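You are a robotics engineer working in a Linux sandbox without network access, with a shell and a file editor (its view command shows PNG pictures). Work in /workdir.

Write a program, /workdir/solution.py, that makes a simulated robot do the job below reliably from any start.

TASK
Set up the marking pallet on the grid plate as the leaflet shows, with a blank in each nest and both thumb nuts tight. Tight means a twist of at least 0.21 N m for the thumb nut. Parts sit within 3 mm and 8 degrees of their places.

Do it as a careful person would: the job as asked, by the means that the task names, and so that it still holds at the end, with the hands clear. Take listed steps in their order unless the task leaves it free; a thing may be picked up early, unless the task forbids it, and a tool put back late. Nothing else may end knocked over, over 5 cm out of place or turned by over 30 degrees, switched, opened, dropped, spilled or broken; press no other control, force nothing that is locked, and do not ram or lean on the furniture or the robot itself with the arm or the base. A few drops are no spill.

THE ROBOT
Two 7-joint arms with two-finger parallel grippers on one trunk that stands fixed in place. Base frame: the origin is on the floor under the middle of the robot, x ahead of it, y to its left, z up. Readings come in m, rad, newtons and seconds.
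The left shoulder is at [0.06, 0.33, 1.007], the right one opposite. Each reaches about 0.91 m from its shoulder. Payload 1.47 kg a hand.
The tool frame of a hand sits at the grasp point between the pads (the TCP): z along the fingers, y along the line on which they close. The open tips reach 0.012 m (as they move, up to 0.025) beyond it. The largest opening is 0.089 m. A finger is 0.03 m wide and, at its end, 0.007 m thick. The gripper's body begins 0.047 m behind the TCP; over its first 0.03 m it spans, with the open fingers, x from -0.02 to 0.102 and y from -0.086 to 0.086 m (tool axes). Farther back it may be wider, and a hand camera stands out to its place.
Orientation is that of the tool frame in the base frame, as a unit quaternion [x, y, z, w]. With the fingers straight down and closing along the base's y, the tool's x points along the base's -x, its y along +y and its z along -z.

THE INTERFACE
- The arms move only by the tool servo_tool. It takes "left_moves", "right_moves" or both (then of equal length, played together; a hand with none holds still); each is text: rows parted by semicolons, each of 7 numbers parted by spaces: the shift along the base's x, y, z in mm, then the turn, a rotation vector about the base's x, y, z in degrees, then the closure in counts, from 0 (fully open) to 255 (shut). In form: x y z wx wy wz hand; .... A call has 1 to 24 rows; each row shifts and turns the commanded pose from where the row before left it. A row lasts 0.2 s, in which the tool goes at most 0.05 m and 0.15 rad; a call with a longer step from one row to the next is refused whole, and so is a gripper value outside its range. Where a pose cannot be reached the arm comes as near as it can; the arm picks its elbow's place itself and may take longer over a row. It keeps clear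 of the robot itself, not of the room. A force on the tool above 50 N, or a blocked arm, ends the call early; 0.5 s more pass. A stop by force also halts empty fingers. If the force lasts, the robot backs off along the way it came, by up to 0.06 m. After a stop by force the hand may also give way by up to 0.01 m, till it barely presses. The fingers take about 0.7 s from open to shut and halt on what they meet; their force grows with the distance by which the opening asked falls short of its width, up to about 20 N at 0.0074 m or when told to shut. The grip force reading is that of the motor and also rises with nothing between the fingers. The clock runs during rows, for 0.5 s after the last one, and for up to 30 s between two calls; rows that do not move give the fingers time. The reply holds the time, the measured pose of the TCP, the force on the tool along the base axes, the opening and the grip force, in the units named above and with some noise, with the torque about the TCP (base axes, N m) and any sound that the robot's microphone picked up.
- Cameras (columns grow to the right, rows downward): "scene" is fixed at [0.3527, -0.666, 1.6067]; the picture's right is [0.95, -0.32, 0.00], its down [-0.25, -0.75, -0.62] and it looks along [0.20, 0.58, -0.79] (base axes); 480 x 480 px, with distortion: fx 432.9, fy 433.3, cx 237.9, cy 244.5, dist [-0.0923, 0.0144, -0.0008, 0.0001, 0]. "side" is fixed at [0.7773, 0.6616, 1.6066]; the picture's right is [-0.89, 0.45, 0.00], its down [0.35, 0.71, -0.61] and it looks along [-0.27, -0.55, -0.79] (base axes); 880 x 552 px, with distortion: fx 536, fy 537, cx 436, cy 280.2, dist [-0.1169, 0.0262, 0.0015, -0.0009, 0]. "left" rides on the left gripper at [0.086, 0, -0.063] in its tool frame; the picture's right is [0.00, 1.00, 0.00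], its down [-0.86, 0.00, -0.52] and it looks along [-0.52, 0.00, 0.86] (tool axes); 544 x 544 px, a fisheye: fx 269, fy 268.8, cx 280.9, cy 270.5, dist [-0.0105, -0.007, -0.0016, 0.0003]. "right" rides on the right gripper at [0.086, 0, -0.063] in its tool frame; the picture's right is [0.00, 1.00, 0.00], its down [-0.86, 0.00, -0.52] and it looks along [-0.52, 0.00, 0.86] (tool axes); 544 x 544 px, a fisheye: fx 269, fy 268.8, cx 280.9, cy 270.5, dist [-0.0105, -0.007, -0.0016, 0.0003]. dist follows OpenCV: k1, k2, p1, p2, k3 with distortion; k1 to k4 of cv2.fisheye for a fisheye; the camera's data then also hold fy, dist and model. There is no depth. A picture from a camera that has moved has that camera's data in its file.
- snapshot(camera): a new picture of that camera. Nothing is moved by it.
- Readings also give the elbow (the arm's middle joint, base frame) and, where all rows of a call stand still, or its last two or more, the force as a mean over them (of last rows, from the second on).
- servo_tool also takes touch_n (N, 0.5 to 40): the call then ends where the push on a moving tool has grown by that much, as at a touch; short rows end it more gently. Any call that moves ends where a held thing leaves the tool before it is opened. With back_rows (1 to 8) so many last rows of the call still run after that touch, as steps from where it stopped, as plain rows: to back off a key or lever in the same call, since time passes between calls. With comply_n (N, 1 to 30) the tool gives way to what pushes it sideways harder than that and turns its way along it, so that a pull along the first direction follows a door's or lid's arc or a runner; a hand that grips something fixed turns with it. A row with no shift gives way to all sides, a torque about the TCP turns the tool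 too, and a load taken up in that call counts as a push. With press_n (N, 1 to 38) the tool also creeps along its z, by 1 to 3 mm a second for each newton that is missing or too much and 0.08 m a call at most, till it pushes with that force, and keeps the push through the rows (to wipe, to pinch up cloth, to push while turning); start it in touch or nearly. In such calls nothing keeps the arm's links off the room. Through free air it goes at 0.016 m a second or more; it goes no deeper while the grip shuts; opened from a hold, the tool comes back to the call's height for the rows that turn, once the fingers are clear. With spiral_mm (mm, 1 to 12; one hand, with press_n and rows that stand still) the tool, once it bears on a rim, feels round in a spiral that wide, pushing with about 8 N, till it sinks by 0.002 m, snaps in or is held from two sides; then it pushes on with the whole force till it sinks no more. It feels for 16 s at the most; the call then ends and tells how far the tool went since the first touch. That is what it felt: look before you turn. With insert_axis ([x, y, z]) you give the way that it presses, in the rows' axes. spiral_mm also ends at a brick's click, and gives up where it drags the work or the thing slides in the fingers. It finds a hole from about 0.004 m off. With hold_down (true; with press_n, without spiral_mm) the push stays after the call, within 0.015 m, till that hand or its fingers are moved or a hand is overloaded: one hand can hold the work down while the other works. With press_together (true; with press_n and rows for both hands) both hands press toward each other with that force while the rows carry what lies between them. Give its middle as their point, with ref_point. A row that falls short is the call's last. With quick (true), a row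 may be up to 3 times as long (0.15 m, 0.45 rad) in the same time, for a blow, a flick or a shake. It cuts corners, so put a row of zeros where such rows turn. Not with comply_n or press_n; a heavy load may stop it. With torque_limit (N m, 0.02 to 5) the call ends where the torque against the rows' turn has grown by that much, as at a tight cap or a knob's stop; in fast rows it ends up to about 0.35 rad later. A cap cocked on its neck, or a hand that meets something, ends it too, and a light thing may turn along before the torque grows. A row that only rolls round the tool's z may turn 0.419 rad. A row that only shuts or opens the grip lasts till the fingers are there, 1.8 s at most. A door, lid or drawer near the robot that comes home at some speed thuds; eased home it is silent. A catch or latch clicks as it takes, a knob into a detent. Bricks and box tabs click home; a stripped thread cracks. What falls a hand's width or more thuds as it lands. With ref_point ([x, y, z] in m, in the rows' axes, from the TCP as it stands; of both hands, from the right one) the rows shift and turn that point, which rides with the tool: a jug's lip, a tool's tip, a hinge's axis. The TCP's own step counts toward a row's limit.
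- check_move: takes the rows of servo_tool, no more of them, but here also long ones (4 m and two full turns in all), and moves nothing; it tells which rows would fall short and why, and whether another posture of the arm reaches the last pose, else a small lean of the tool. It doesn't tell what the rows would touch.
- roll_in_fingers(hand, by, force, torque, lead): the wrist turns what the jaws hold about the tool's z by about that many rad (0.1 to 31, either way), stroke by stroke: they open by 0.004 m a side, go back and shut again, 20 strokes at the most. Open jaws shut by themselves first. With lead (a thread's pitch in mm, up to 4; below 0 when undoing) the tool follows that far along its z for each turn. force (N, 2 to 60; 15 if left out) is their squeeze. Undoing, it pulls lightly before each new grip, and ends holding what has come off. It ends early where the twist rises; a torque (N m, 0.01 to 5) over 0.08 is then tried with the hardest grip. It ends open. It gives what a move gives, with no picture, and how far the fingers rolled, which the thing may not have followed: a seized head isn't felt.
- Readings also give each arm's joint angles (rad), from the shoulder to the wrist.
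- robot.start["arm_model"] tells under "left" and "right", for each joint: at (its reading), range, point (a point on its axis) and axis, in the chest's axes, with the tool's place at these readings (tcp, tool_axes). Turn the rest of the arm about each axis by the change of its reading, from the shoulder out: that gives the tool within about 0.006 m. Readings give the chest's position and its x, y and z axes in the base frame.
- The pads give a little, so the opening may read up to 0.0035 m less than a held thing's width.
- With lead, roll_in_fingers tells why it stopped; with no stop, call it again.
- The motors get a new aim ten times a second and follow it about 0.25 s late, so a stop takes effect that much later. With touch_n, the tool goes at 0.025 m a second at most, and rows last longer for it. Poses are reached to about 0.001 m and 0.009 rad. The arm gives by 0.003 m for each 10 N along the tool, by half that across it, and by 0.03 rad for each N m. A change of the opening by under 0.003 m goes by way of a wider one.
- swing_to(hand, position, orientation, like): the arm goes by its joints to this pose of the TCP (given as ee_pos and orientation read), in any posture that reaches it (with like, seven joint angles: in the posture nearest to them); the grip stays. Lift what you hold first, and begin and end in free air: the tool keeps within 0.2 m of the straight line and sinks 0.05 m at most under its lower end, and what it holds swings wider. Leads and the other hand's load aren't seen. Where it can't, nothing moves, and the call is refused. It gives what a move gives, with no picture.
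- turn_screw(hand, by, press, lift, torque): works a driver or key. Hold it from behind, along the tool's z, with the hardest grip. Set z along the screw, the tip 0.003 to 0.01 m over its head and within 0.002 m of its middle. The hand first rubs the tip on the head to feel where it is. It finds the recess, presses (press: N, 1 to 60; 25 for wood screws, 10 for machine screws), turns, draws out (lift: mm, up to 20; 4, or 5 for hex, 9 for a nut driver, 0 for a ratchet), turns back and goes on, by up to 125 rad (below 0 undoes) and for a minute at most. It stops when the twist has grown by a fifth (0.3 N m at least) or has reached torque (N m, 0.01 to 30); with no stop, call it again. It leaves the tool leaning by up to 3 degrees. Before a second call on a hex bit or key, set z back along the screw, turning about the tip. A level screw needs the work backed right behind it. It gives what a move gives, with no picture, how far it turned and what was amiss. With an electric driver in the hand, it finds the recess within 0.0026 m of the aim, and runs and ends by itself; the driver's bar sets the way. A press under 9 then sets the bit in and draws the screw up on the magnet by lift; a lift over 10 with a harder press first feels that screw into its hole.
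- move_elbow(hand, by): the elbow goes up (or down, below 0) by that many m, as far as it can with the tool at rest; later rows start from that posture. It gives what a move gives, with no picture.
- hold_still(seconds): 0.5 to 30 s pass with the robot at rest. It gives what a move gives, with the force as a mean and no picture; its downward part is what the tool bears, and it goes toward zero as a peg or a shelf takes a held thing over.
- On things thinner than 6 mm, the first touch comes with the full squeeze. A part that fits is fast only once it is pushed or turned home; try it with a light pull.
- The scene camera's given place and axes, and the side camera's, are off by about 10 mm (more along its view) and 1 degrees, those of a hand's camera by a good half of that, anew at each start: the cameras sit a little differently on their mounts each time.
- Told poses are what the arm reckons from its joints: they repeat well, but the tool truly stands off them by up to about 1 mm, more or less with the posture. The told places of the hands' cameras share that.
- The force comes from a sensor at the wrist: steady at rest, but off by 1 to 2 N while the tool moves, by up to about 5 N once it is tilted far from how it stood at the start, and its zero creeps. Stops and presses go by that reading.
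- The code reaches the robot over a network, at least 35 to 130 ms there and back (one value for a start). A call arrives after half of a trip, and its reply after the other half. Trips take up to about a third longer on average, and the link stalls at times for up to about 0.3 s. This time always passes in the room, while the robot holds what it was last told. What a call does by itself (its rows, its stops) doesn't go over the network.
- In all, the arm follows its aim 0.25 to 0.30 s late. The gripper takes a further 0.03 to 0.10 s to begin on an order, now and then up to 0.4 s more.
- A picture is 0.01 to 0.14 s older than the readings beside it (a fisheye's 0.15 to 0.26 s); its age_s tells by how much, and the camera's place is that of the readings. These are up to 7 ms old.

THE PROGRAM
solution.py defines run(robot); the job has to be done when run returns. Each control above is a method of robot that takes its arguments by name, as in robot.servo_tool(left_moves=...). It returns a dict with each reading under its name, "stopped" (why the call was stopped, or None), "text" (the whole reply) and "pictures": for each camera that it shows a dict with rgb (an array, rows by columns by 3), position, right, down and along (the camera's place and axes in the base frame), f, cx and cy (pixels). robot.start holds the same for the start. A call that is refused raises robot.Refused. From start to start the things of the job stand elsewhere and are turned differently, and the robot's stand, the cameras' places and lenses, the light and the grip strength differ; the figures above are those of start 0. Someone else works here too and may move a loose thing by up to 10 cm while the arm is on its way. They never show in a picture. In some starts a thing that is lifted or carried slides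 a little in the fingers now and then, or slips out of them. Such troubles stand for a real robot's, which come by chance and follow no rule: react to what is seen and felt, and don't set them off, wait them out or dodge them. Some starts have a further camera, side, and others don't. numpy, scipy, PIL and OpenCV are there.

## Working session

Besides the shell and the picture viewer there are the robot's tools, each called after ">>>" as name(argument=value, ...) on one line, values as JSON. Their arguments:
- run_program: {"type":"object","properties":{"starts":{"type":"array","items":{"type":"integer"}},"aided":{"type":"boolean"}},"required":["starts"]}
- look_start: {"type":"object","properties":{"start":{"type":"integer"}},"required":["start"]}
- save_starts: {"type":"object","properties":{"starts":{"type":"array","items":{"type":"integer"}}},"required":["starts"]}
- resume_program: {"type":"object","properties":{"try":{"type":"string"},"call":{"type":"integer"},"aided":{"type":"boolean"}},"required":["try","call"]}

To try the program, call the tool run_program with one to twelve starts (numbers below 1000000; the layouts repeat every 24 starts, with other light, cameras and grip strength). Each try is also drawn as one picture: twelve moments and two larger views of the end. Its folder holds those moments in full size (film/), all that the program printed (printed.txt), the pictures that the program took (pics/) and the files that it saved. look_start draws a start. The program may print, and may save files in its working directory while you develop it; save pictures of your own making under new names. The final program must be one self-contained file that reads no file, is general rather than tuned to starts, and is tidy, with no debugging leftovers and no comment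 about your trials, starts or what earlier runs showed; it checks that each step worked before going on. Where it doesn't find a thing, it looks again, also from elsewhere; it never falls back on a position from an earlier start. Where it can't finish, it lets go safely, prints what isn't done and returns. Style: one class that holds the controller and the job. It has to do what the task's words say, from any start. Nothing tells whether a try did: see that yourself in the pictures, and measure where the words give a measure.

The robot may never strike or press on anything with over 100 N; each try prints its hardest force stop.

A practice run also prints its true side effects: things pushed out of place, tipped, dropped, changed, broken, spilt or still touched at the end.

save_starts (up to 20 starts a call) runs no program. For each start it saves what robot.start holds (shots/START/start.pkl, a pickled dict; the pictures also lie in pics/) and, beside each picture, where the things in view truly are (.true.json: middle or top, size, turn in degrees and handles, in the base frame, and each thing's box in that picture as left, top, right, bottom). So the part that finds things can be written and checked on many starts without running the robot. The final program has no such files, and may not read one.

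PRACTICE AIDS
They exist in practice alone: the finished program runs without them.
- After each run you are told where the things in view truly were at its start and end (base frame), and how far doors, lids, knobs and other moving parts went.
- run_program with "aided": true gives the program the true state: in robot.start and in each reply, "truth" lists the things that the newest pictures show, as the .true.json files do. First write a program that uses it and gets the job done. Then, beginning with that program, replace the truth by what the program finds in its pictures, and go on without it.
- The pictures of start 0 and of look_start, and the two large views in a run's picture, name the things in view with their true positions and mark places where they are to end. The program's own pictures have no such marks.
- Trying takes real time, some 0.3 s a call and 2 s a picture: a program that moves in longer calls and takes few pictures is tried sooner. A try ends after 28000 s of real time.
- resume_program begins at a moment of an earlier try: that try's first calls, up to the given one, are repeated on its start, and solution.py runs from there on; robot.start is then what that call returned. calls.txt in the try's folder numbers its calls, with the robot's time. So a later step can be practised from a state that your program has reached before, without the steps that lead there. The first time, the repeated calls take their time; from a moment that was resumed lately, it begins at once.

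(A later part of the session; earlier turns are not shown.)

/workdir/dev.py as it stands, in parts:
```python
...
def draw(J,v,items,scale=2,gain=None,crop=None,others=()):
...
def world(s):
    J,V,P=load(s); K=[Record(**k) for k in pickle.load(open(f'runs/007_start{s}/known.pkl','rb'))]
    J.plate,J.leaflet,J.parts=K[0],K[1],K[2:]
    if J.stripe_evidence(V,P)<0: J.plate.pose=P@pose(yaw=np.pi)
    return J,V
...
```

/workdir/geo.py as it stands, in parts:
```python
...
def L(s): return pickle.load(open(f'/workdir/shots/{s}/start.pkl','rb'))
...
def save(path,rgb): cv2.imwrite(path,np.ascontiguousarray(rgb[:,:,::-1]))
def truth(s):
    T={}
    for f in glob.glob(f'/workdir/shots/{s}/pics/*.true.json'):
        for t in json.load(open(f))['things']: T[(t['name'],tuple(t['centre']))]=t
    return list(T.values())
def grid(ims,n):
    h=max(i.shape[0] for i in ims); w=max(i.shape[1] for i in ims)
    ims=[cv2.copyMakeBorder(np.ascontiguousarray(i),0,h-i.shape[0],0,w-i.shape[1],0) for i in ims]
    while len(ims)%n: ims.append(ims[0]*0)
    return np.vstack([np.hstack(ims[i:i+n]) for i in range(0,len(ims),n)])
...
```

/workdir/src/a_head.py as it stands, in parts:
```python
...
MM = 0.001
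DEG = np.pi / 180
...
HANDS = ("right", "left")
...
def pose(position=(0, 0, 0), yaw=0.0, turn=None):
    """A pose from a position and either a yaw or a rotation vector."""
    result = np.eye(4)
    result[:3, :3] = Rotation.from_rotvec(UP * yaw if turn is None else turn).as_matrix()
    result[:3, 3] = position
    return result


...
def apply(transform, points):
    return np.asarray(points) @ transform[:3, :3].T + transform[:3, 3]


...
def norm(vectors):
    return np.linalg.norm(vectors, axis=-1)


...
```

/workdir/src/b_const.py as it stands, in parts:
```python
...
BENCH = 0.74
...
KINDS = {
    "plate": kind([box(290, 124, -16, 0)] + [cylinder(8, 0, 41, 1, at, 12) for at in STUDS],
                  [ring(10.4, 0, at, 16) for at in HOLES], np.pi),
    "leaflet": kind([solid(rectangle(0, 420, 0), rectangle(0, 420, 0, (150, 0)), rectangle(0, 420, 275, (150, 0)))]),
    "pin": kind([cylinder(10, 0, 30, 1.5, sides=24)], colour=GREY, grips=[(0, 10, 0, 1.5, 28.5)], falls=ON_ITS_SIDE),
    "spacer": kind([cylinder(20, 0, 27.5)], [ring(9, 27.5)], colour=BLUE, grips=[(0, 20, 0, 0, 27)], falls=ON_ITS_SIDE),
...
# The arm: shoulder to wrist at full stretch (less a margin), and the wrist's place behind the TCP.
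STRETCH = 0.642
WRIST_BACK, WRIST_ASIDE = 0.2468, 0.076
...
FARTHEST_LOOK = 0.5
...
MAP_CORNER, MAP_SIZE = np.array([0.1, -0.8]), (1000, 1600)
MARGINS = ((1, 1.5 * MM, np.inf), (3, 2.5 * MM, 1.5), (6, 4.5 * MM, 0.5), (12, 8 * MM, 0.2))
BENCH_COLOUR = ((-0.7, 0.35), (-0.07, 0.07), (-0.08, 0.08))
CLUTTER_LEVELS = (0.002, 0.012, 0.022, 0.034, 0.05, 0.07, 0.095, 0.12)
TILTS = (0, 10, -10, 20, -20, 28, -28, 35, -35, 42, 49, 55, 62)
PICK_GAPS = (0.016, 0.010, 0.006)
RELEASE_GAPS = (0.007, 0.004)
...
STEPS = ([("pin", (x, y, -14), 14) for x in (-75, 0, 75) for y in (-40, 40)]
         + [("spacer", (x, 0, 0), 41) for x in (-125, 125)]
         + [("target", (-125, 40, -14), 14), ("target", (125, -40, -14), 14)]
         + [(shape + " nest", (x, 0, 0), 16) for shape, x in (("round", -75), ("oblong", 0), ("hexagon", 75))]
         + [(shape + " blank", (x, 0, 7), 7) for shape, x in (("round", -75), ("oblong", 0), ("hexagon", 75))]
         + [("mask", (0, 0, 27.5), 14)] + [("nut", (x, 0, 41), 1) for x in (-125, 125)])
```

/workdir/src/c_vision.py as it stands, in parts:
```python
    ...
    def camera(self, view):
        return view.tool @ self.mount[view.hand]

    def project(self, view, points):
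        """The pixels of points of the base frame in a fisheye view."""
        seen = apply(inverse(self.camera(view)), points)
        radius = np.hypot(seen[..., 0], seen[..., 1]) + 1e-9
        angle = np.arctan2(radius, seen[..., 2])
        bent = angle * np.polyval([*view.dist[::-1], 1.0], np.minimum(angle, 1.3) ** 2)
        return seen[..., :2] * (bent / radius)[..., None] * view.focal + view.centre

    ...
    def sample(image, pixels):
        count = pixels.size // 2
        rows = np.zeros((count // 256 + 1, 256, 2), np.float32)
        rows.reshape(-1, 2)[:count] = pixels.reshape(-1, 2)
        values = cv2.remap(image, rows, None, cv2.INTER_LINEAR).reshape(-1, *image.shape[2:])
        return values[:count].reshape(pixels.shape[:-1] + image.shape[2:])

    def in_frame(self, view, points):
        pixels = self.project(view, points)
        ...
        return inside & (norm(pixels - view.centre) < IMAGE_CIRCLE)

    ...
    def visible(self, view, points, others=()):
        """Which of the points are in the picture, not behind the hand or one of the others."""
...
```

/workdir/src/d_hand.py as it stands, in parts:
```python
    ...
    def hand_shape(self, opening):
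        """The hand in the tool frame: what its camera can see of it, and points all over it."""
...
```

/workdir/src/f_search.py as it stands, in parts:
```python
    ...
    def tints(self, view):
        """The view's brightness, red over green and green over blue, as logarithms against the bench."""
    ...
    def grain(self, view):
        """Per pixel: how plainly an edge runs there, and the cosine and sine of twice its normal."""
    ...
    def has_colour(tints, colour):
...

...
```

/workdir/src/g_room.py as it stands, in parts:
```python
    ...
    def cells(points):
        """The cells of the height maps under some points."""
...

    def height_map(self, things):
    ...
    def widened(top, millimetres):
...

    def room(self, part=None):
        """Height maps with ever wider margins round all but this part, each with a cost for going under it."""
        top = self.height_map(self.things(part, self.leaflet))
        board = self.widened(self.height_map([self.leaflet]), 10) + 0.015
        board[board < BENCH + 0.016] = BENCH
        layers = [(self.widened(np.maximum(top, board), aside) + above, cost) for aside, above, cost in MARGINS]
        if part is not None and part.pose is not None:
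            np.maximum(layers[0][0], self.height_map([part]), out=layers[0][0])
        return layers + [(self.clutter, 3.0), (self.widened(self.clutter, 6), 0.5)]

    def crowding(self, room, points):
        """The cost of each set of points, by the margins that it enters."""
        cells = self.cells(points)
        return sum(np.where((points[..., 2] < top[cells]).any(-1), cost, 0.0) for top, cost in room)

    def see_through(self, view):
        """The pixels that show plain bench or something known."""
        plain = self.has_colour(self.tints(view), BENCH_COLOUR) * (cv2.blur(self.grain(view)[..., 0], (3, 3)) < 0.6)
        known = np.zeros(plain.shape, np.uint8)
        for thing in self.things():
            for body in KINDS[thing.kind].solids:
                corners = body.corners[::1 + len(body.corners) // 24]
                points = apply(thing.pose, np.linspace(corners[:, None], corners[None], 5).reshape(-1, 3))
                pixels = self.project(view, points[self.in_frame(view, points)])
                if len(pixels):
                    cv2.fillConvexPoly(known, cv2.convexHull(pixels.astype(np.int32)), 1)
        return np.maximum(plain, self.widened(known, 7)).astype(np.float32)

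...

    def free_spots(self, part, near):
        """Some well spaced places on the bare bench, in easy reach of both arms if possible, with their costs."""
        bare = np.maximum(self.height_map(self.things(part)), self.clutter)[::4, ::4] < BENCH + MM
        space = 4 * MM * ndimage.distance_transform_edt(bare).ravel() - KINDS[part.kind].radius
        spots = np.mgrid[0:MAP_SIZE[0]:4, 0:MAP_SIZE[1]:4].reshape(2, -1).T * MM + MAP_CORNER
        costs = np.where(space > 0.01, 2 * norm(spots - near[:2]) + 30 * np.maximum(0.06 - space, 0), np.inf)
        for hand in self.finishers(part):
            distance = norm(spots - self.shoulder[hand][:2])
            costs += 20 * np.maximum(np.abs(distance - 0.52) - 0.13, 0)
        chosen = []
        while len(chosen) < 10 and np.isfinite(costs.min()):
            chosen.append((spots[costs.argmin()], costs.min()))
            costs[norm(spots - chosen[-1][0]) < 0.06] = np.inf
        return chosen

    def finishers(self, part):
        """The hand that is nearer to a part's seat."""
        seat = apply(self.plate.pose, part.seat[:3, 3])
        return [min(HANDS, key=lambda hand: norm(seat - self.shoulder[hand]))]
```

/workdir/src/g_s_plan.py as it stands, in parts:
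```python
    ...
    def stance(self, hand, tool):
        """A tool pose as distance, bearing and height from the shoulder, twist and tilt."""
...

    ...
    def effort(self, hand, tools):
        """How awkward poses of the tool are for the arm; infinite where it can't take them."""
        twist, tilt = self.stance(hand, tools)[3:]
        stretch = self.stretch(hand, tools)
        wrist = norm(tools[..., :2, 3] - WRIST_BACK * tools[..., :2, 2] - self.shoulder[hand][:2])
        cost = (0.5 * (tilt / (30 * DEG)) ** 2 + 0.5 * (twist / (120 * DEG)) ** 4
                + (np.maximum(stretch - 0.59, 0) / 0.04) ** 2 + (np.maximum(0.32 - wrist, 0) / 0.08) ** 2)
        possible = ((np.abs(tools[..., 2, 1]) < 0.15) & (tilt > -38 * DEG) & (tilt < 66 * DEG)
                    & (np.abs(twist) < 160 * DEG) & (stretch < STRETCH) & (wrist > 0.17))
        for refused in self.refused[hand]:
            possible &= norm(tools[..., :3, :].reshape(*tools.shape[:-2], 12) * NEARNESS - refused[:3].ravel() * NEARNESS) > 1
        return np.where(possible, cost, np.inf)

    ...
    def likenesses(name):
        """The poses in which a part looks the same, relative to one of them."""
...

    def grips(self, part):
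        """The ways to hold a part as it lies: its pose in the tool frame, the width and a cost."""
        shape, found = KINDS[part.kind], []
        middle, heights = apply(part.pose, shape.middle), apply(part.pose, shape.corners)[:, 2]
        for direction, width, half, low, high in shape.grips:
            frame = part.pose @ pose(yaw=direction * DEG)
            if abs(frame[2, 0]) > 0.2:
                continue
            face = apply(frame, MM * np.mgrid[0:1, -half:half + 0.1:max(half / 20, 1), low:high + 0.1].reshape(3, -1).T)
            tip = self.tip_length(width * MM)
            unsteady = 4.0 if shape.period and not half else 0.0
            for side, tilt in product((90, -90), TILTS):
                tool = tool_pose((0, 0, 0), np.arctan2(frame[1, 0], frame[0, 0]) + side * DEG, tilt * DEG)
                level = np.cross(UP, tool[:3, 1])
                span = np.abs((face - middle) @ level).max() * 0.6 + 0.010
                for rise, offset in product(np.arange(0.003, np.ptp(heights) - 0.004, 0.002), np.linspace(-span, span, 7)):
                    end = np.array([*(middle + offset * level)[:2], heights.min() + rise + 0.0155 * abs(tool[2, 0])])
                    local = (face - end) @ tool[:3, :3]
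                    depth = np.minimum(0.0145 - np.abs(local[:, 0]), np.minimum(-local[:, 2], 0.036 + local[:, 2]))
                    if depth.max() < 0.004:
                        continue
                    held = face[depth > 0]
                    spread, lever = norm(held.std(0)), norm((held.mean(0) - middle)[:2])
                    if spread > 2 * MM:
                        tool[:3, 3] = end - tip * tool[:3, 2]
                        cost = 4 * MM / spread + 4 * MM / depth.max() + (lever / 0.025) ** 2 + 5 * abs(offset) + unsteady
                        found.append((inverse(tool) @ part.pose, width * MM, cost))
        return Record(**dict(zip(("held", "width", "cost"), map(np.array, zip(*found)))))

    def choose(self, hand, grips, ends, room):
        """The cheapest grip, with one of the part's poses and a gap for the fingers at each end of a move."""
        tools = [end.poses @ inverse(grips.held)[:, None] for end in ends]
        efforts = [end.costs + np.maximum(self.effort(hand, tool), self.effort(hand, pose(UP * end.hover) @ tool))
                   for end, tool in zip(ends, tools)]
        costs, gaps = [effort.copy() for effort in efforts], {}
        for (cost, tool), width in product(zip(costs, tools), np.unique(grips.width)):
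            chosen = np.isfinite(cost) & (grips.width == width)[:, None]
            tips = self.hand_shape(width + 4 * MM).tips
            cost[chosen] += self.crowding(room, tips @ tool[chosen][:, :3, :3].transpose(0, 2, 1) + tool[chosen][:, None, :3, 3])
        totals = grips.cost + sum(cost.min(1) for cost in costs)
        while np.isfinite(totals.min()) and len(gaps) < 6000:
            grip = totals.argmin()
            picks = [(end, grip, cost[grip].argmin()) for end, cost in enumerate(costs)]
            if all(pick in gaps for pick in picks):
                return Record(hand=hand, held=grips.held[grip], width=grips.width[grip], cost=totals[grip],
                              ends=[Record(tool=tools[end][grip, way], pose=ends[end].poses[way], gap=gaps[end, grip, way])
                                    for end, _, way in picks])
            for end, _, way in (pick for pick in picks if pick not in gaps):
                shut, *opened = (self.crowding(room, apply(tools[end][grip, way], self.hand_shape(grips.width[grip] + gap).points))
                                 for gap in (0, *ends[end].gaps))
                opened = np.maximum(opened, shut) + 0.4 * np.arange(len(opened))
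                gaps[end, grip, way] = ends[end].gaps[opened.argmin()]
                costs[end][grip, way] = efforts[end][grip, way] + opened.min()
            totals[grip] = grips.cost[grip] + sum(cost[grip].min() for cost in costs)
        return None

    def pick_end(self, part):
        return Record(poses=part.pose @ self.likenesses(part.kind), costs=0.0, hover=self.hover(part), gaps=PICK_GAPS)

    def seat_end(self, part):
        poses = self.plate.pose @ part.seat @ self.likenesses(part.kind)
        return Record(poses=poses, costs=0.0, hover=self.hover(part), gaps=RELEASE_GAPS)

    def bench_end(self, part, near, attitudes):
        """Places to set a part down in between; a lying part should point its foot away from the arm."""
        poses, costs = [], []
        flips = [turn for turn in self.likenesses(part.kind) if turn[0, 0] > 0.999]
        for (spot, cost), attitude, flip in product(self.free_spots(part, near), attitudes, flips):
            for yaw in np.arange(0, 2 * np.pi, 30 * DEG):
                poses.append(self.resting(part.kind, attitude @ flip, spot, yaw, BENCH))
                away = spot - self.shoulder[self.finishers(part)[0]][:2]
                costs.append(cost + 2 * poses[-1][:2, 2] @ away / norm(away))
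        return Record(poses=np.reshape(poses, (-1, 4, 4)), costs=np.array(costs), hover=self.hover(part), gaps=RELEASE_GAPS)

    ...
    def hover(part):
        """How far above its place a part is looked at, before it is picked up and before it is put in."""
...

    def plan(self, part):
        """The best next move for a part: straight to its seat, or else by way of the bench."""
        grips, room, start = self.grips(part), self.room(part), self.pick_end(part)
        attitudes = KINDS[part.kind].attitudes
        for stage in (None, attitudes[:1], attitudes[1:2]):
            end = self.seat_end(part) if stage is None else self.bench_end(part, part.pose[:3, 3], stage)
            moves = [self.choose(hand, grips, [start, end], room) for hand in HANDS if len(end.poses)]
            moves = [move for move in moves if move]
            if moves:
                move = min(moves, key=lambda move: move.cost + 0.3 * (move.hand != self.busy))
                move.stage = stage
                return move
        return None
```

View /workdir/v/a.png

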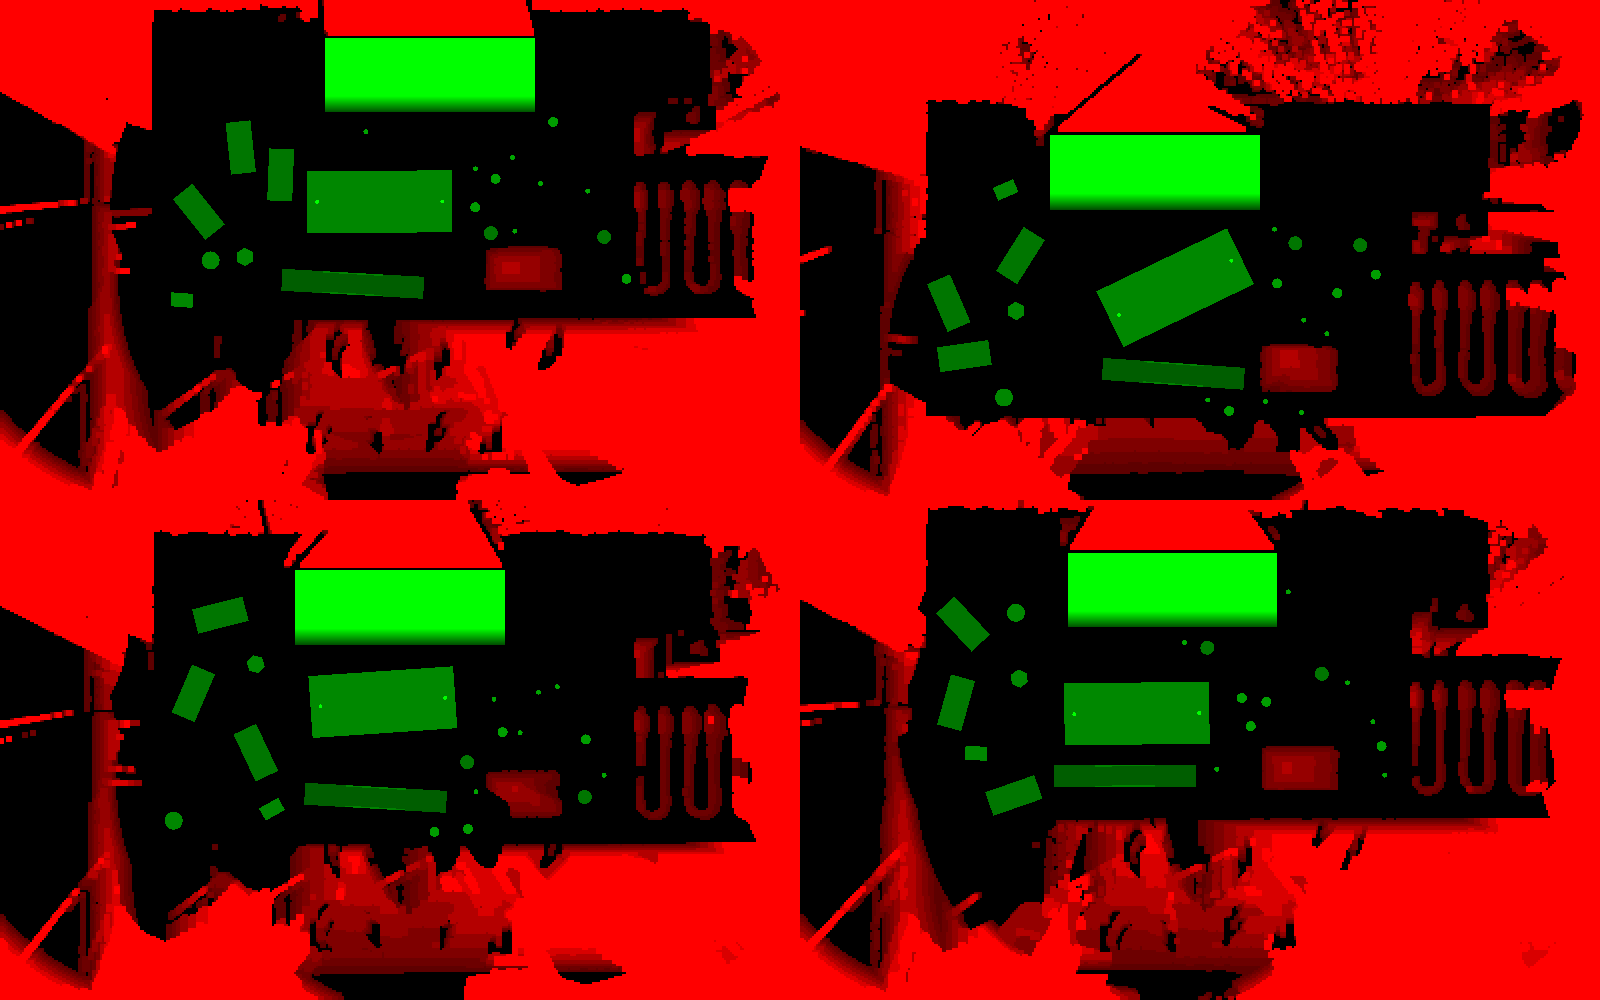

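```bash
cd /workdir; python - <<'E'
p='/workdir/src/g_room.py'; s=open(p).read()
a=s.index('    def see_through('); b=s.index('    def free_spots(')
s=s[:a]+'''    def sort_pixels(self, view):
        """Per pixel: whether it shows plain bench, and whether it shows something known."""
        plain = self.has_colour(self.tints(view), BENCH_COLOUR) * (cv2.blur(self.grain(view)[..., 0], (3, 3)) < 0.6)
        known = np.zeros(plain.shape, np.uint8)
        for thing in self.things():
            for body in KINDS[thing.kind].solids:
                corners = body.corners[::1 + len(body.corners) // 24]
                points = apply(thing.pose, np.linspace(corners[:, None], corners[None], 5).reshape(-1, 3))
                pixels = self.project(view, points[self.in_frame(view, points)])
                if len(pixels):
                    cv2.fillConvexPoly(known, cv2.convexHull(pixels.astype(np.int32)), 1)
        return np.dstack([plain, self.widened(known, 7)]).astype(np.float32)

    def map_clutter(self, views):
        """How high unknown things may stand: up to the lowest level at which the views show none."""
        things = self.things()
        self.bench = ConvexHull(np.vstack([apply(thing.pose, KINDS[thing.kind].corners)[:, :2]
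                                           for thing in things if thing is not self.leaflet]))
        top, sorted_pixels = np.full(len(MAP_SPOTS), BENCH, np.float32), [self.sort_pixels(view) for view in views]
        bare = self.widened(self.height_map(things), 4)[self.cells(MAP_SPOTS)] < BENCH + MM
        unknown = np.flatnonzero(bare & (MAP_SPOTS[:, 0] > self.bench.min_bound[0] - 0.015))
        for level, next_level in zip(CLUTTER_LEVELS, CLUTTER_LEVELS[1:]):
            points = np.column_stack([MAP_SPOTS[unknown], np.full(len(unknown), BENCH + level)])
            free, explained, strange = np.zeros((3, len(points)), bool)
            for view, pixels in zip(views, sorted_pixels):
                seen = ~free & (norm(points - self.camera(view)[:3, 3]) < FARTHEST_LOOK)
                seen[seen] = self.visible(view, points[seen], things)
                plain, known = self.sample(pixels, self.project(view, points[seen])).T > 0.9
                free[seen] |= plain
                explained[seen] |= known
                strange[seen] |= ~known
            unknown = unknown[~free & (strange | ~explained)]
            top[unknown] = BENCH + next_level
        top = cv2.morphologyEx(top.reshape(MAP_SIZE[0] // 4, -1), cv2.MORPH_OPEN, np.ones((3, 3)))
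        self.clutter = top.repeat(4, 0).repeat(4, 1)

'''+s[b:]
a=s.index('    def free_spots(')
s=s[:a]+'''    def free_spots(self, part, near):
        """Some well spaced places on the bare bench, with a cost for being far, cramped or hard to reach."""
        bare = np.maximum(self.height_map(self.things(part)), self.clutter)[::4, ::4] < BENCH + MM
        inside = -(MAP_SPOTS @ self.bench.equations[:, :2].T + self.bench.equations[:, 2]).max(1)
        space = np.minimum(4 * MM * ndimage.distance_transform_edt(bare).ravel(), inside + 0.02) - KINDS[part.kind].radius
        distance = norm(MAP_SPOTS - self.shoulder[self.finisher(part)][:2])
        costs = (2 * norm(MAP_SPOTS - near[:2]) + 30 * np.maximum(0.06 - space, 0)
                 + 20 * np.maximum(np.abs(distance - 0.5) - 0.13, 0) + np.where(space > 0.01, 0, np.inf))
        chosen = []
        while len(chosen) < 10 and np.isfinite(costs.min()):
            chosen.append((MAP_SPOTS[costs.argmin()], costs.min()))
            costs[norm(MAP_SPOTS - chosen[-1][0]) < 0.06] = np.inf
        return chosen

    def finisher(self, part):
        """The hand that is nearer to a part's seat."""
        seat = apply(self.plate.pose, part.seat[:3, 3])
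        return min(HANDS, key=lambda hand: norm(seat - self.shoulder[hand]))
'''
open(p,'w').write(s)
p='/workdir/src/g_s_plan.py'; s=open(p).read()
s=s.replace("self.finishers(part)[0]","self.finisher(part)"); open(p,'w').write(s)
p='/workdir/src/b_const.py'; s=open(p).read()
s=s.replace("MARGINS = ","MAP_SPOTS = np.mgrid[0:MAP_SIZE[0]:4, 0:MAP_SIZE[1]:4].reshape(2, -1).T * MM + MAP_CORNER + 1.5 * MM\nMARGINS = "); open(p,'w').write(s)
E
cat > t15.py <<'E'
from dev import *
import time
for s in map(int,sys.argv[1:]):
    J,V=world(s); J.map_clutter(V); t=time.time(); out=f'{s}: '
    for p in J.parts: p.seat=None
    for name,xyz,depth in STEPS:
        p=min([p for p in J.parts if p.kind==name and p.seat is None],key=lambda p:norm(p.pose[:3,3]-apply(J.plate.pose,MM*np.array(xyz))))
        p.seat=pose(MM*np.array(xyz)); p.travel=depth*MM
        for k in range(3):
            m=J.plan(p); tag=name[0]+name.split()[-1][:2]
            if m is None: out+=f'{tag} NONE({p.pose[:2,3]}) | '; break
            J.busy=m.hand; a,b=[J.stance(m.hand,e.tool) for e in m.ends]
            out+=f"{tag} {m.hand[0]} t{a[4]/DEG:.0f} w{a[3]/DEG:.0f}>{b[3]/DEG:.0f} c{m.cost:.1f}{' STAGE' if m.stage else ''} | "
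            p.pose=m.ends[1].pose
            if not m.stage: break
        p.pose=J.plate.pose@p.seat
    print(out,f'{time.time()-t:.0f}s')
E
python t15.py 3 0
```

```text
3: ppi r t0 w-32>-6 c2.0 | ppi r t0 w-2>-7 c2.0 | ppi r t0 w-23>2 c2.0 | ppi r t0 w-40>1 c2.1 | ppi r t0 w-12>-4 c2.0 | ppi r t-10 w-29>-6 c3.8 | ssp r t0 w-5>29 c1.2 | ssp r t0 w18>6 c1.2 | tta r t0 w8>-2 c2.7 | tta r t0 w84>7 c4.3 | rne NONE([0.59 0.36]) | one NONE([0.49 0.5 ]) | hne NONE([0.39 0.47]) | rbl l t-20 w-14>-59 c3.9 | obl l t28 w19>-34 c5.2 | hbl l t-28 w-60>-8 c5.6 | mma NONE([0.35 0.05]) | nnu r t0 w1>-1 c2.4 | nnu r t0 w14>6 c2.4 |  29s
0: ppi l t35 w-11>5 c5.1 | ppi r t35 w16>-3 c4.1 | ppi r t10 w-10>-2 c2.6 | ppi r t28 w7>1 c3.5 | ppi r t0 w-4>4 c2.1 | ppi r t20 w19>7 c3.1 | ssp r t28 w-12>7 c3.0 | ssp r t0 w-61>-6 c1.6 | tta l t35 w8>-1 c4.5 | tta r t35 w-32>-7 c5.0 | rne NONE([0.81 0.32]) | one NONE([0.68 0.4 ]) | hne NONE([0.75 0.24]) | rbl l t0 w10>4 c3.0 | obl l t20 w-18>-66 c2.9 | hbl l t20 w-114>30 c3.5 | mma NONE([0.53 0.09]) | nnu l t20 w-3>-0 c4.1 | nnu r t0 w-7>-6 c2.7 |  12s
```

```bash
cd /workdir; python - <<'E'
p='/workdir/src/g_room.py'; s=open(p).read()
s=s.replace("""        if part is not None and part.pose is not None:
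            np.maximum(layers[0][0], self.height_map([part]), out=layers[0][0])
""",""); open(p,'w').write(s)
p='/workdir/src/g_s_plan.py'; s=open(p).read()
s=s.replace("""                shut, *opened = (self.crowding(room, apply(tools[end][grip, way], self.hand_shape(grips.width[grip] + gap).points))
                                 for gap in (0, *ends[end].gaps))
                opened = np.maximum(opened, shut) + 0.4 * np.arange(len(opened))
""","""                shut, *opened = (self.crowding(room + ends[end].itself * (gap > 0),
                                               apply(tools[end][grip, way], self.hand_shape(grips.width[grip] + gap).points))
                                 for gap in (0, *ends[end].gaps))
                opened = np.maximum(opened, shut) + 0.4 * np.arange(len(opened))
""")
s=s.replace("hover=self.hover(part), gaps=PICK_GAPS)","hover=self.hover(part), gaps=PICK_GAPS,\n                      itself=[(self.height_map([part]) + MM, np.inf)])")
s=s.replace("gaps=RELEASE_GAPS)","gaps=RELEASE_GAPS, itself=[])")
s=s.replace("cost = 4 * MM / spread + 4 * MM / depth.max()","cost = 3 * MM / spread + 2 * MM / depth.max()")
s=s.replace("cost = (0.5 * (tilt / (30 * DEG)) ** 2 +","cost = (np.abs(tilt) + 0.5 * (tilt / (30 * DEG)) ** 2 +")
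open(p,'w').write(s)
E
(python t15.py 0 1 3 5 7 8 > v/o1.txt &  python t15.py 10 11 13 15 19 22 > v/o2.txt; wait); cat v/o1.txt v/o2.txt
```

```text
0: ppi l t35 w4>5 c5.0 | ppi r t28 w16>-3 c4.5 | ppi r t10 w5>-2 c2.2 | ppi r t20 w7>1 c3.5 | ppi r t0 w-4>4 c1.5 | ppi r t10 w4>7 c2.9 | ssp r t28 w4>7 c3.5 | ssp r t0 w-61>24 c1.3 | tta l t28 w8>-1 c4.4 | tta r t35 w-17>-7 c5.2 | rne l t10 w7>20 c3.1 | one l t10 w32>25 c1.4 | hne l t10 w6>31 c3.6 | rbl l t0 w-5>4 c2.3 | obl l t10 w73>25 c1.5 | hbl l t10 w6>30 c2.3 | mma l t10 w-67>-66 c1.5 | nnu l t20 w27>-0 c3.8 | nnu r t0 w-7>-6 c2.1 |  7s
1: ppi l t0 w-5>7 c1.5 | ppi l t0 w0>-5 c2.2 | ppi l t10 w-6>1 c2.5 | ppi r t10 w-1>-1 c2.9 | ppi l t0 w55>-6 c1.5 | ppi r t10 w-5>-5 c2.8 | ssp r t0 w7>10 c0.9 | ssp l t10 w5>5 c1.7 | tta r t0 w0>-7 c2.0 | tta l t20 w-6>4 c3.5 | rne l t0 w-26>24 c2.9 | one l t28 w-41>17 c8.3 | hne l t0 w-27>10 c2.3 | rbl l t0 w4>-7 c2.3 | obl l t0 w-52>17 c0.8 | hbl l t0 w-28>10 c1.0 | mma l t0 w-69>-73 c0.9 | nnu l t0 w47>-2 c2.0 | nnu l t28 w-4>5 c4.3 |  7s
3: ppi r t0 w-32>-6 c1.5 | ppi r t0 w-2>-7 c1.5 | ppi r t0 w-23>2 c1.5 | ppi r t0 w-40>1 c1.5 | ppi r t0 w-12>-4 c1.5 | ppi l t0 w-83>-4 c2.4 | ssp l t0 w1>-12 c1.1 | ssp r t0 w3>6 c0.9 | tta r t0 w-7>-2 c2.0 | tta r t0 w-50>-67 c2.8 | rne l t0 w-37>63 c2.8 | one l t0 w2>57 c0.8 | hne l t0 w79>55 c2.8 | rbl l t-10 w1>1 c3.1 | obl l t0 w108>57 c1.2 | hbl l t0 w-2>-8 c1.1 | mma l t0 w-51>-33 c0.8 | nnu r t0 w1>-1 c1.8 | nnu r t0 w-1>6 c1.8 |  8s
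5: ppi l t0 w-42>1 c1.5 | ppi l t10 w-1>-3 c2.3 | ppi r t0 w2>1 c1.5 | ppi r t0 w4>4 c1.7 | ppi r t0 w-6>7 c1.5 | ppi r t0 w-4>-5 c1.5 | ssp r t20 w-10>9 c2.3 | ssp r t10 w-4>28 c1.8 | tta l t0 w58>-7 c2.0 | tta r t0 w0>-3 c2.0 | rne r t49 w57>-35 c10.6 | one l t-10 w-108>34 c3.0 | hne l t0 w37>41 c2.8 | rbl l t0 w34>-1 c2.3 | obl l t0 w59>35 c0.8 | hbl l t0 w1>40 c1.2 | mma l t0 w-55>-55 c0.6 | nnu r t35 w6>-6 c5.0 | nnu r t10 w-5>-2 c2.5 |  7s
7: ppi l t0 w-41>2 c1.6 | ppi l t10 w-6>-0 c2.8 | ppi r t10 w-17>-6 c2.3 | ppi r t28 w2>-3 c3.7 | ppi r t0 w5>-1 c1.5 | ppi r t10 w2>2 c3.0 | ssp l t28 w26>-65 c3.7 | ssp r t0 w-1>19 c1.2 | tta l t28 w2>-5 c4.3 | tta r t0 w-2>2 c2.0 | rne NONE([0.79 0.37]) | one l t0 w77>22 c0.8 | hne l t0 w-19>27 c2.4 | rbl l t0 w-4>1 c2.3 | obl l t0 w-26>22 c0.8 | hbl l t0 w26>29 c1.1 | mma l t0 w-51>-68 c0.7 | nnu l t0 w7>-4 c1.8 | nnu r t0 w5>4 c2.0 |  6s
8: ppi l t0 w-44>-5 c1.5 | ppi r t28 w3>1 c4.2 | ppi r t0 w67>3 c2.1 | ppi r t20 w70>5 c3.5 | ppi r t0 w-1>-7 c1.5 | ppi r t20 w-6>-4 c3.0 | ssp r t28 w3>11 c3.2 | ssp r t0 w4>14 c1.4 | tta l t0 w2>3 c2.3 | tta r t0 w3>-3 c2.0 | rne l t0 w31>24 c2.3 | one l t10 w-31>29 c1.4 | hne NONE([0.87 0.36]) | rbl l t0 w-2>-7 c2.3 | obl l t10 w-51>29 c1.4 | hbl l t20 w19>-26 c2.5 | mma l t10 w-61>-61 c1.5 | nnu l t0 w-3>4 c2.1 | nnu r t0 w5>-2 c2.2 |  7s
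10: ppi l t0 w-1>3 c1.5 | ppi l t10 w-5>3 c2.3 | ppi l t0 w-58>-4 c1.5 | ppi l t0 w-5>-6 c1.7 | ppi l t10 w-1>3 c2.6 | ppi r t28 w3>7 c3.8 | ssp l t28 w8>59 c3.5 | ssp r t10 w-6>9 c1.6 | tta l t0 w2>-2 c2.0 | tta l t0 w7>7 c2.0 | rne l t10 w82>3 c5.5 | one NONE([0.86 0.52]) | hne l t0 w-9>16 c2.3 | rbl l t0 w-1>3 c2.3 | obl l t0 w-54>10 c0.8 | hbl l t0 w28>17 c1.1 | mma l t0 w-80>-80 c0.8 | nnu l t10 w-0>-2 c2.4 | nnu r t10 w7>24 c2.9 |  6s
11: ppi l t0 w6>-2 c1.5 | ppi l t35 w22>-3 c5.1 | ppi NONE([ 0.92 -0.18]) | ppi r t28 w-3>-4 c4.0 | ppi r t0 w2>-3 c1.8 | ppi r t20 w5>0 c3.1 | ssp l t20 w3>-38 c2.4 | ssp l t10 w6>-16 c1.7 | tta l t28 w6>7 c4.4 | tta r t0 w3>1 c2.0 | rne l t0 w-80>13 c2.8 | one l t0 w-29>19 c0.8 | hne l t28 w34>26 c5.2 | rbl l t35 w-3>-3 c5.5 | obl l t0 w-16>-71 c0.9 | hbl l t0 w4>25 c1.3 | mma l t0 w-69>-71 c0.7 | nnu l t35 w10>-7 c5.3 | nnu r t10 w-7>2 c2.4 |  8s
13: ppi l t0 w1>-4 c1.5 | ppi r t10 w3>-2 c3.2 | ppi r t0 w2>-0 c1.5 | ppi r t10 w19>3 c2.8 | ppi r t0 w-7>6 c1.5 | ppi r t0 w-5>-6 c1.5 | ssp r t10 w53>23 c2.2 | ssp r t0 w-18>12 c0.9 | tta r t20 w4>-5 c4.0 | tta r t0 w4>-5 c2.0 | rne l t0 w77>25 c2.7 | one l t0 w-23>30 c1.0 | hne l t20 w-76>36 c5.4 | rbl l t0 w2>-6 c2.3 | obl l t0 w12>30 c1.1 | hbl l t10 w30>-25 c1.8 | mma l t0 w-55>-60 c0.9 | nnu r t20 w-4>-7 c3.1 | nnu r t0 w57>-3 c1.8 |  6s
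15: ppi l t0 w24>-5 c1.5 | ppi r t20 w-1>-3 c3.1 | ppi r t0 w-2>-2 c1.5 | ppi r t10 w-5>2 c2.4 | ppi r t0 w-1>4 c1.5 | ppi r t0 w4>7 c1.8 | ssp r t20 w6>7 c2.2 | ssp r t0 w7>10 c0.9 | tta l t20 w-3>3 c3.6 | tta r t35 w-2>-6 c6.4 | rne l t0 w14>22 c2.7 | one l t0 w-81>30 c1.0 | hne l t0 w-37>36 c2.8 | rbl l t0 w37>-7 c2.5 | obl l t10 w-41>-61 c2.1 | hbl l t0 w18>-25 c1.3 | mma l t0 w-55>-60 c0.6 | nnu r t20 w5>7 c3.3 | nnu r t0 w6>-5 c1.8 |  7s
19: ppi r t0 w6>-1 c1.7 | ppi r t0 w5>7 c1.5 | ppi r t10 w32>3 c2.4 | ppi r t0 w20>-4 c2.1 | ppi r t0 w-0>6 c1.5 | ppi r t0 w1>-0 c2.0 | ssp r t0 w-1>7 c0.9 | ssp r t10 w0>20 c1.5 | tta r t0 w5>18 c2.0 | tta r t20 w-4>-8 c3.5 | rne l t0 w1>-41 c2.7 | one l t0 w78>-49 c0.9 | hne l t0 w-12>-52 c2.7 | rbl l t0 w2>2 c2.3 | obl l t0 w-90>-49 c1.0 | hbl l t0 w14>6 c1.1 | mma l t0 w-87>41 c0.7 | nnu r t55 w56>-54 c9.2 | nnu r t10 w-4>20 c2.8 |  7s
22: ppi l t0 w6>3 c1.5 | ppi l t10 w-3>1 c2.6 | ppi l t0 w-22>-6 c1.6 | ppi r t42 w7>3 c5.7 | ppi l t10 w3>-1 c2.3 | ppi l t35 w7>-3 c4.8 | ssp r t49 w0>10 c6.9 | ssp r t20 w33>-5 c2.8 | tta l t10 w4>-3 c3.4 | tta r t35 w4>-6 c5.8 | rne l t0 w74>18 c2.3 | one l t10 w-18>23 c1.4 | hne l t10 w39>29 c3.8 | rbl l t0 w0>2 c2.6 | obl l t10 w54>-68 c2.3 | hbl l t20 w-18>28 c2.6 | mma l t10 w-64>-68 c2.2 | nnu l t20 w-6>-2 c3.8 | nnu r t20 w3>-5 c3.3 |  8s
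```

```bash
cd /workdir; cat > t16.py <<'E'
from dev import *
J,V=world(11); print(J.leaflet.pose[:3,3]*1000,[ (p.pose[:2,3]*1000,round(p.merit,2)) for p in J.parts if p.kind=='pin'])
print([(t['name'],t['centre']) for t in truth(11) if t['centre'][0]>0.8])
ims=[draw(J,V[i],[('leaflet',J.leaflet.pose)],1) for i in (1,2)]
import geo
p=geo.L(11)['pictures']['scene']['rgb']
save('v/a.png',grid(ims+[cv2.resize(p[60:332,120:392],None,fx=2,fy=2,interpolation=cv2.INTER_CUBIC)],3))
E
python t16.py
```

```text
[845.  55. 740.] [(array([561.37, -33.62]), np.float64(0.49)), (array([ 734.34, -294.97]), np.float64(0.47)), (array([ 549.89, -369.17]), np.float64(0.43)), (array([ 656.55, -345.87]), np.float64(0.4)), (array([814.67,  31.19]), np.float64(0.38)), (array([ 916.16, -176.78]), np.float64(0.34))]
[('locating pin', [0.814, 0.032, 0.755]), ('locating pin', [0.916, -0.176, 0.755]), ('cylinder cap', [0.872, 0.368, 0.75]), ('hexagon nest', [0.85, 0.473, 0.747])]
```

View /workdir/v/a.png

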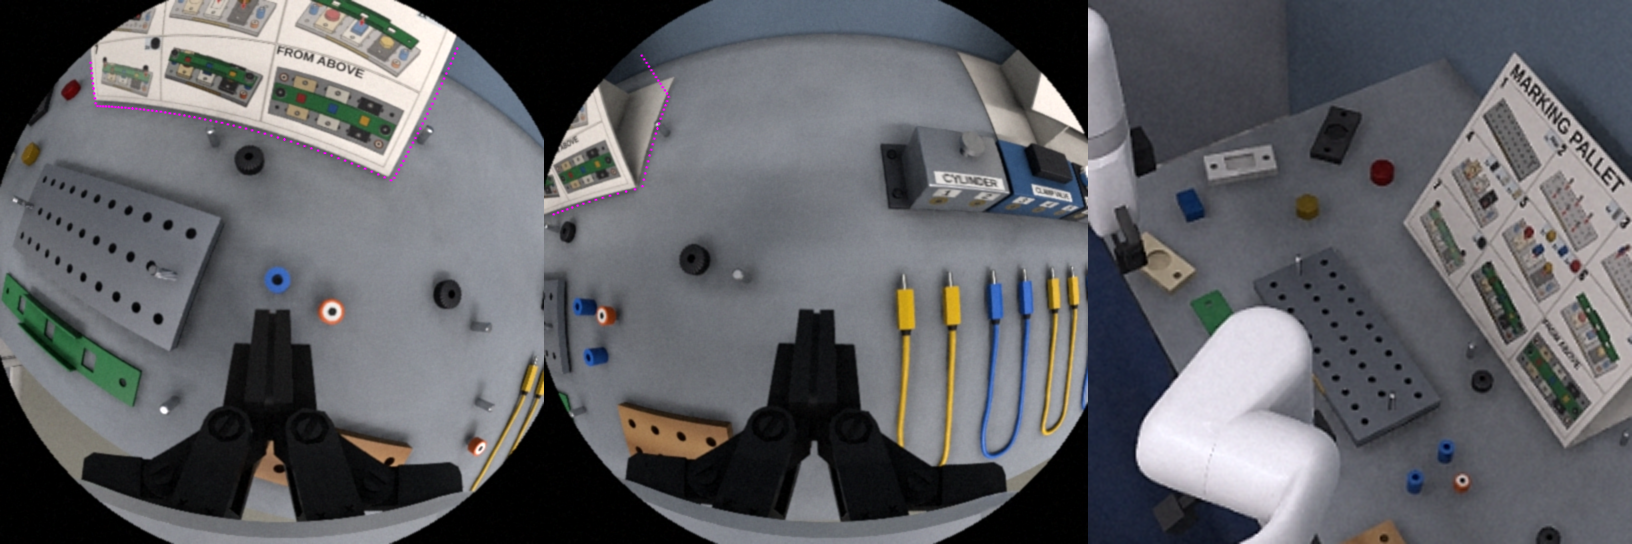

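```bash
cd /workdir; python - <<'E'
p='/workdir/src/g_room.py'; s=open(p).read()
a=s.index('        top = self.height_map(self.things(part, self.leaflet))'); b=s.index('    def crowding(')
s=s[:a]+'''        top = self.height_map(self.things(part))
        layers = [(self.widened(top, aside) + above, cost) for aside, above, cost in MARGINS]
        return layers + [(self.widened(self.height_map([self.leaflet]), 15), 3.0), (self.clutter, 3.0),
                         (self.widened(self.clutter, 6), 0.5)]

'''+s[b:]
open(p,'w').write(s)
p='/workdir/src/g_s_plan.py'; s=open(p).read()
a=s.index('    def pick_end('); b=s.index('    def seat_end(')
s=s[:a]+'''    def pick_end(self, part, skews=(0,)):
        """The poses in which to take a part; with a skew, the closing fingers swing it round on the bench."""
        poses, costs = [], []
        for skew, pivot, turn in product(skews, (0, -0.03, 0.03), self.likenesses(part.kind)):
            if skew or not pivot:
                poses.append(part.pose @ pose((0, pivot, 0), skew * DEG) @ pose((0, -pivot, 0)) @ turn)
                costs.append(abs(skew) / 15)
        return Record(poses=np.array(poses), costs=np.array(costs), hover=self.hover(part),
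                      gaps=(0.036,) if any(skews) else PICK_GAPS, itself=[(self.height_map([part]) + MM, np.inf)])

'''+s[b:]
a=s.index('    def plan(')
s=s[:a]+'''    def plan(self, part):
        """The best next move for a part: straight to its seat, or else by way of the bench."""
        grips, room = self.grips(part), self.room(part)
        upright, *lying = KINDS[part.kind].attitudes
        for attitudes, skews in ((None, (0,)), ([upright], (0,)), ([upright], SKEWS * ("nest" in part.kind)), (lying[:1], (0,))):
            ends = [self.pick_end(part, skews), self.bench_end(part, part.pose[:3, 3], attitudes) if attitudes is not None
                    else self.seat_end(part)]
            moves = [self.choose(hand, grips, ends, room) for hand in HANDS if all(len(end.poses) for end in ends)]
            moves = [move for move in moves if move]
            if moves:
                move = min(moves, key=lambda move: move.cost + 0.3 * (move.hand != self.busy))
                move.stage = attitudes
                return move
        return None
'''
open(p,'w').write(s)
p='/workdir/src/b_const.py'; s=open(p).read()
s=s.replace("PICK_GAPS =","SKEWS = (10, -10, 20, -20, 30, -30)\nPICK_GAPS =").replace("STRETCH = 0.642","STRETCH = 0.645"); open(p,'w').write(s)
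E
sed -i 's/            out+=f"{tag}/            if m.cost>6 or m.stage or k: out+=f"{tag} sk{wrap(yaw_of(m.ends[0].pose)-yaw_of(p.pose),np.pi)\/DEG:.0f}/' t15.py
(python t15.py 7 8 5 > v/o1.txt &  python t15.py 10 11 1 > v/o2.txt; wait); cat v/o1.txt v/o2.txt
```

```text
7: rne sk-0 l t28 w79>16 c7.7 |  6s
8: hne sk30 l t28 w-49>13 c9.7 STAGE | hne sk0 r t0 w-42>-21 c2.8 |  7s
5: rne sk0 l t35 w-79>31 c8.4 |  7s
10: one sk30 l t28 w-38>12 c9.2 STAGE | one sk0 l t0 w12>10 c0.8 |  9s
11: ppi sk-60 r t55 w20>7 c14.7 |  6s
1: one sk0 l t28 w-41>17 c8.3 |  6s
```

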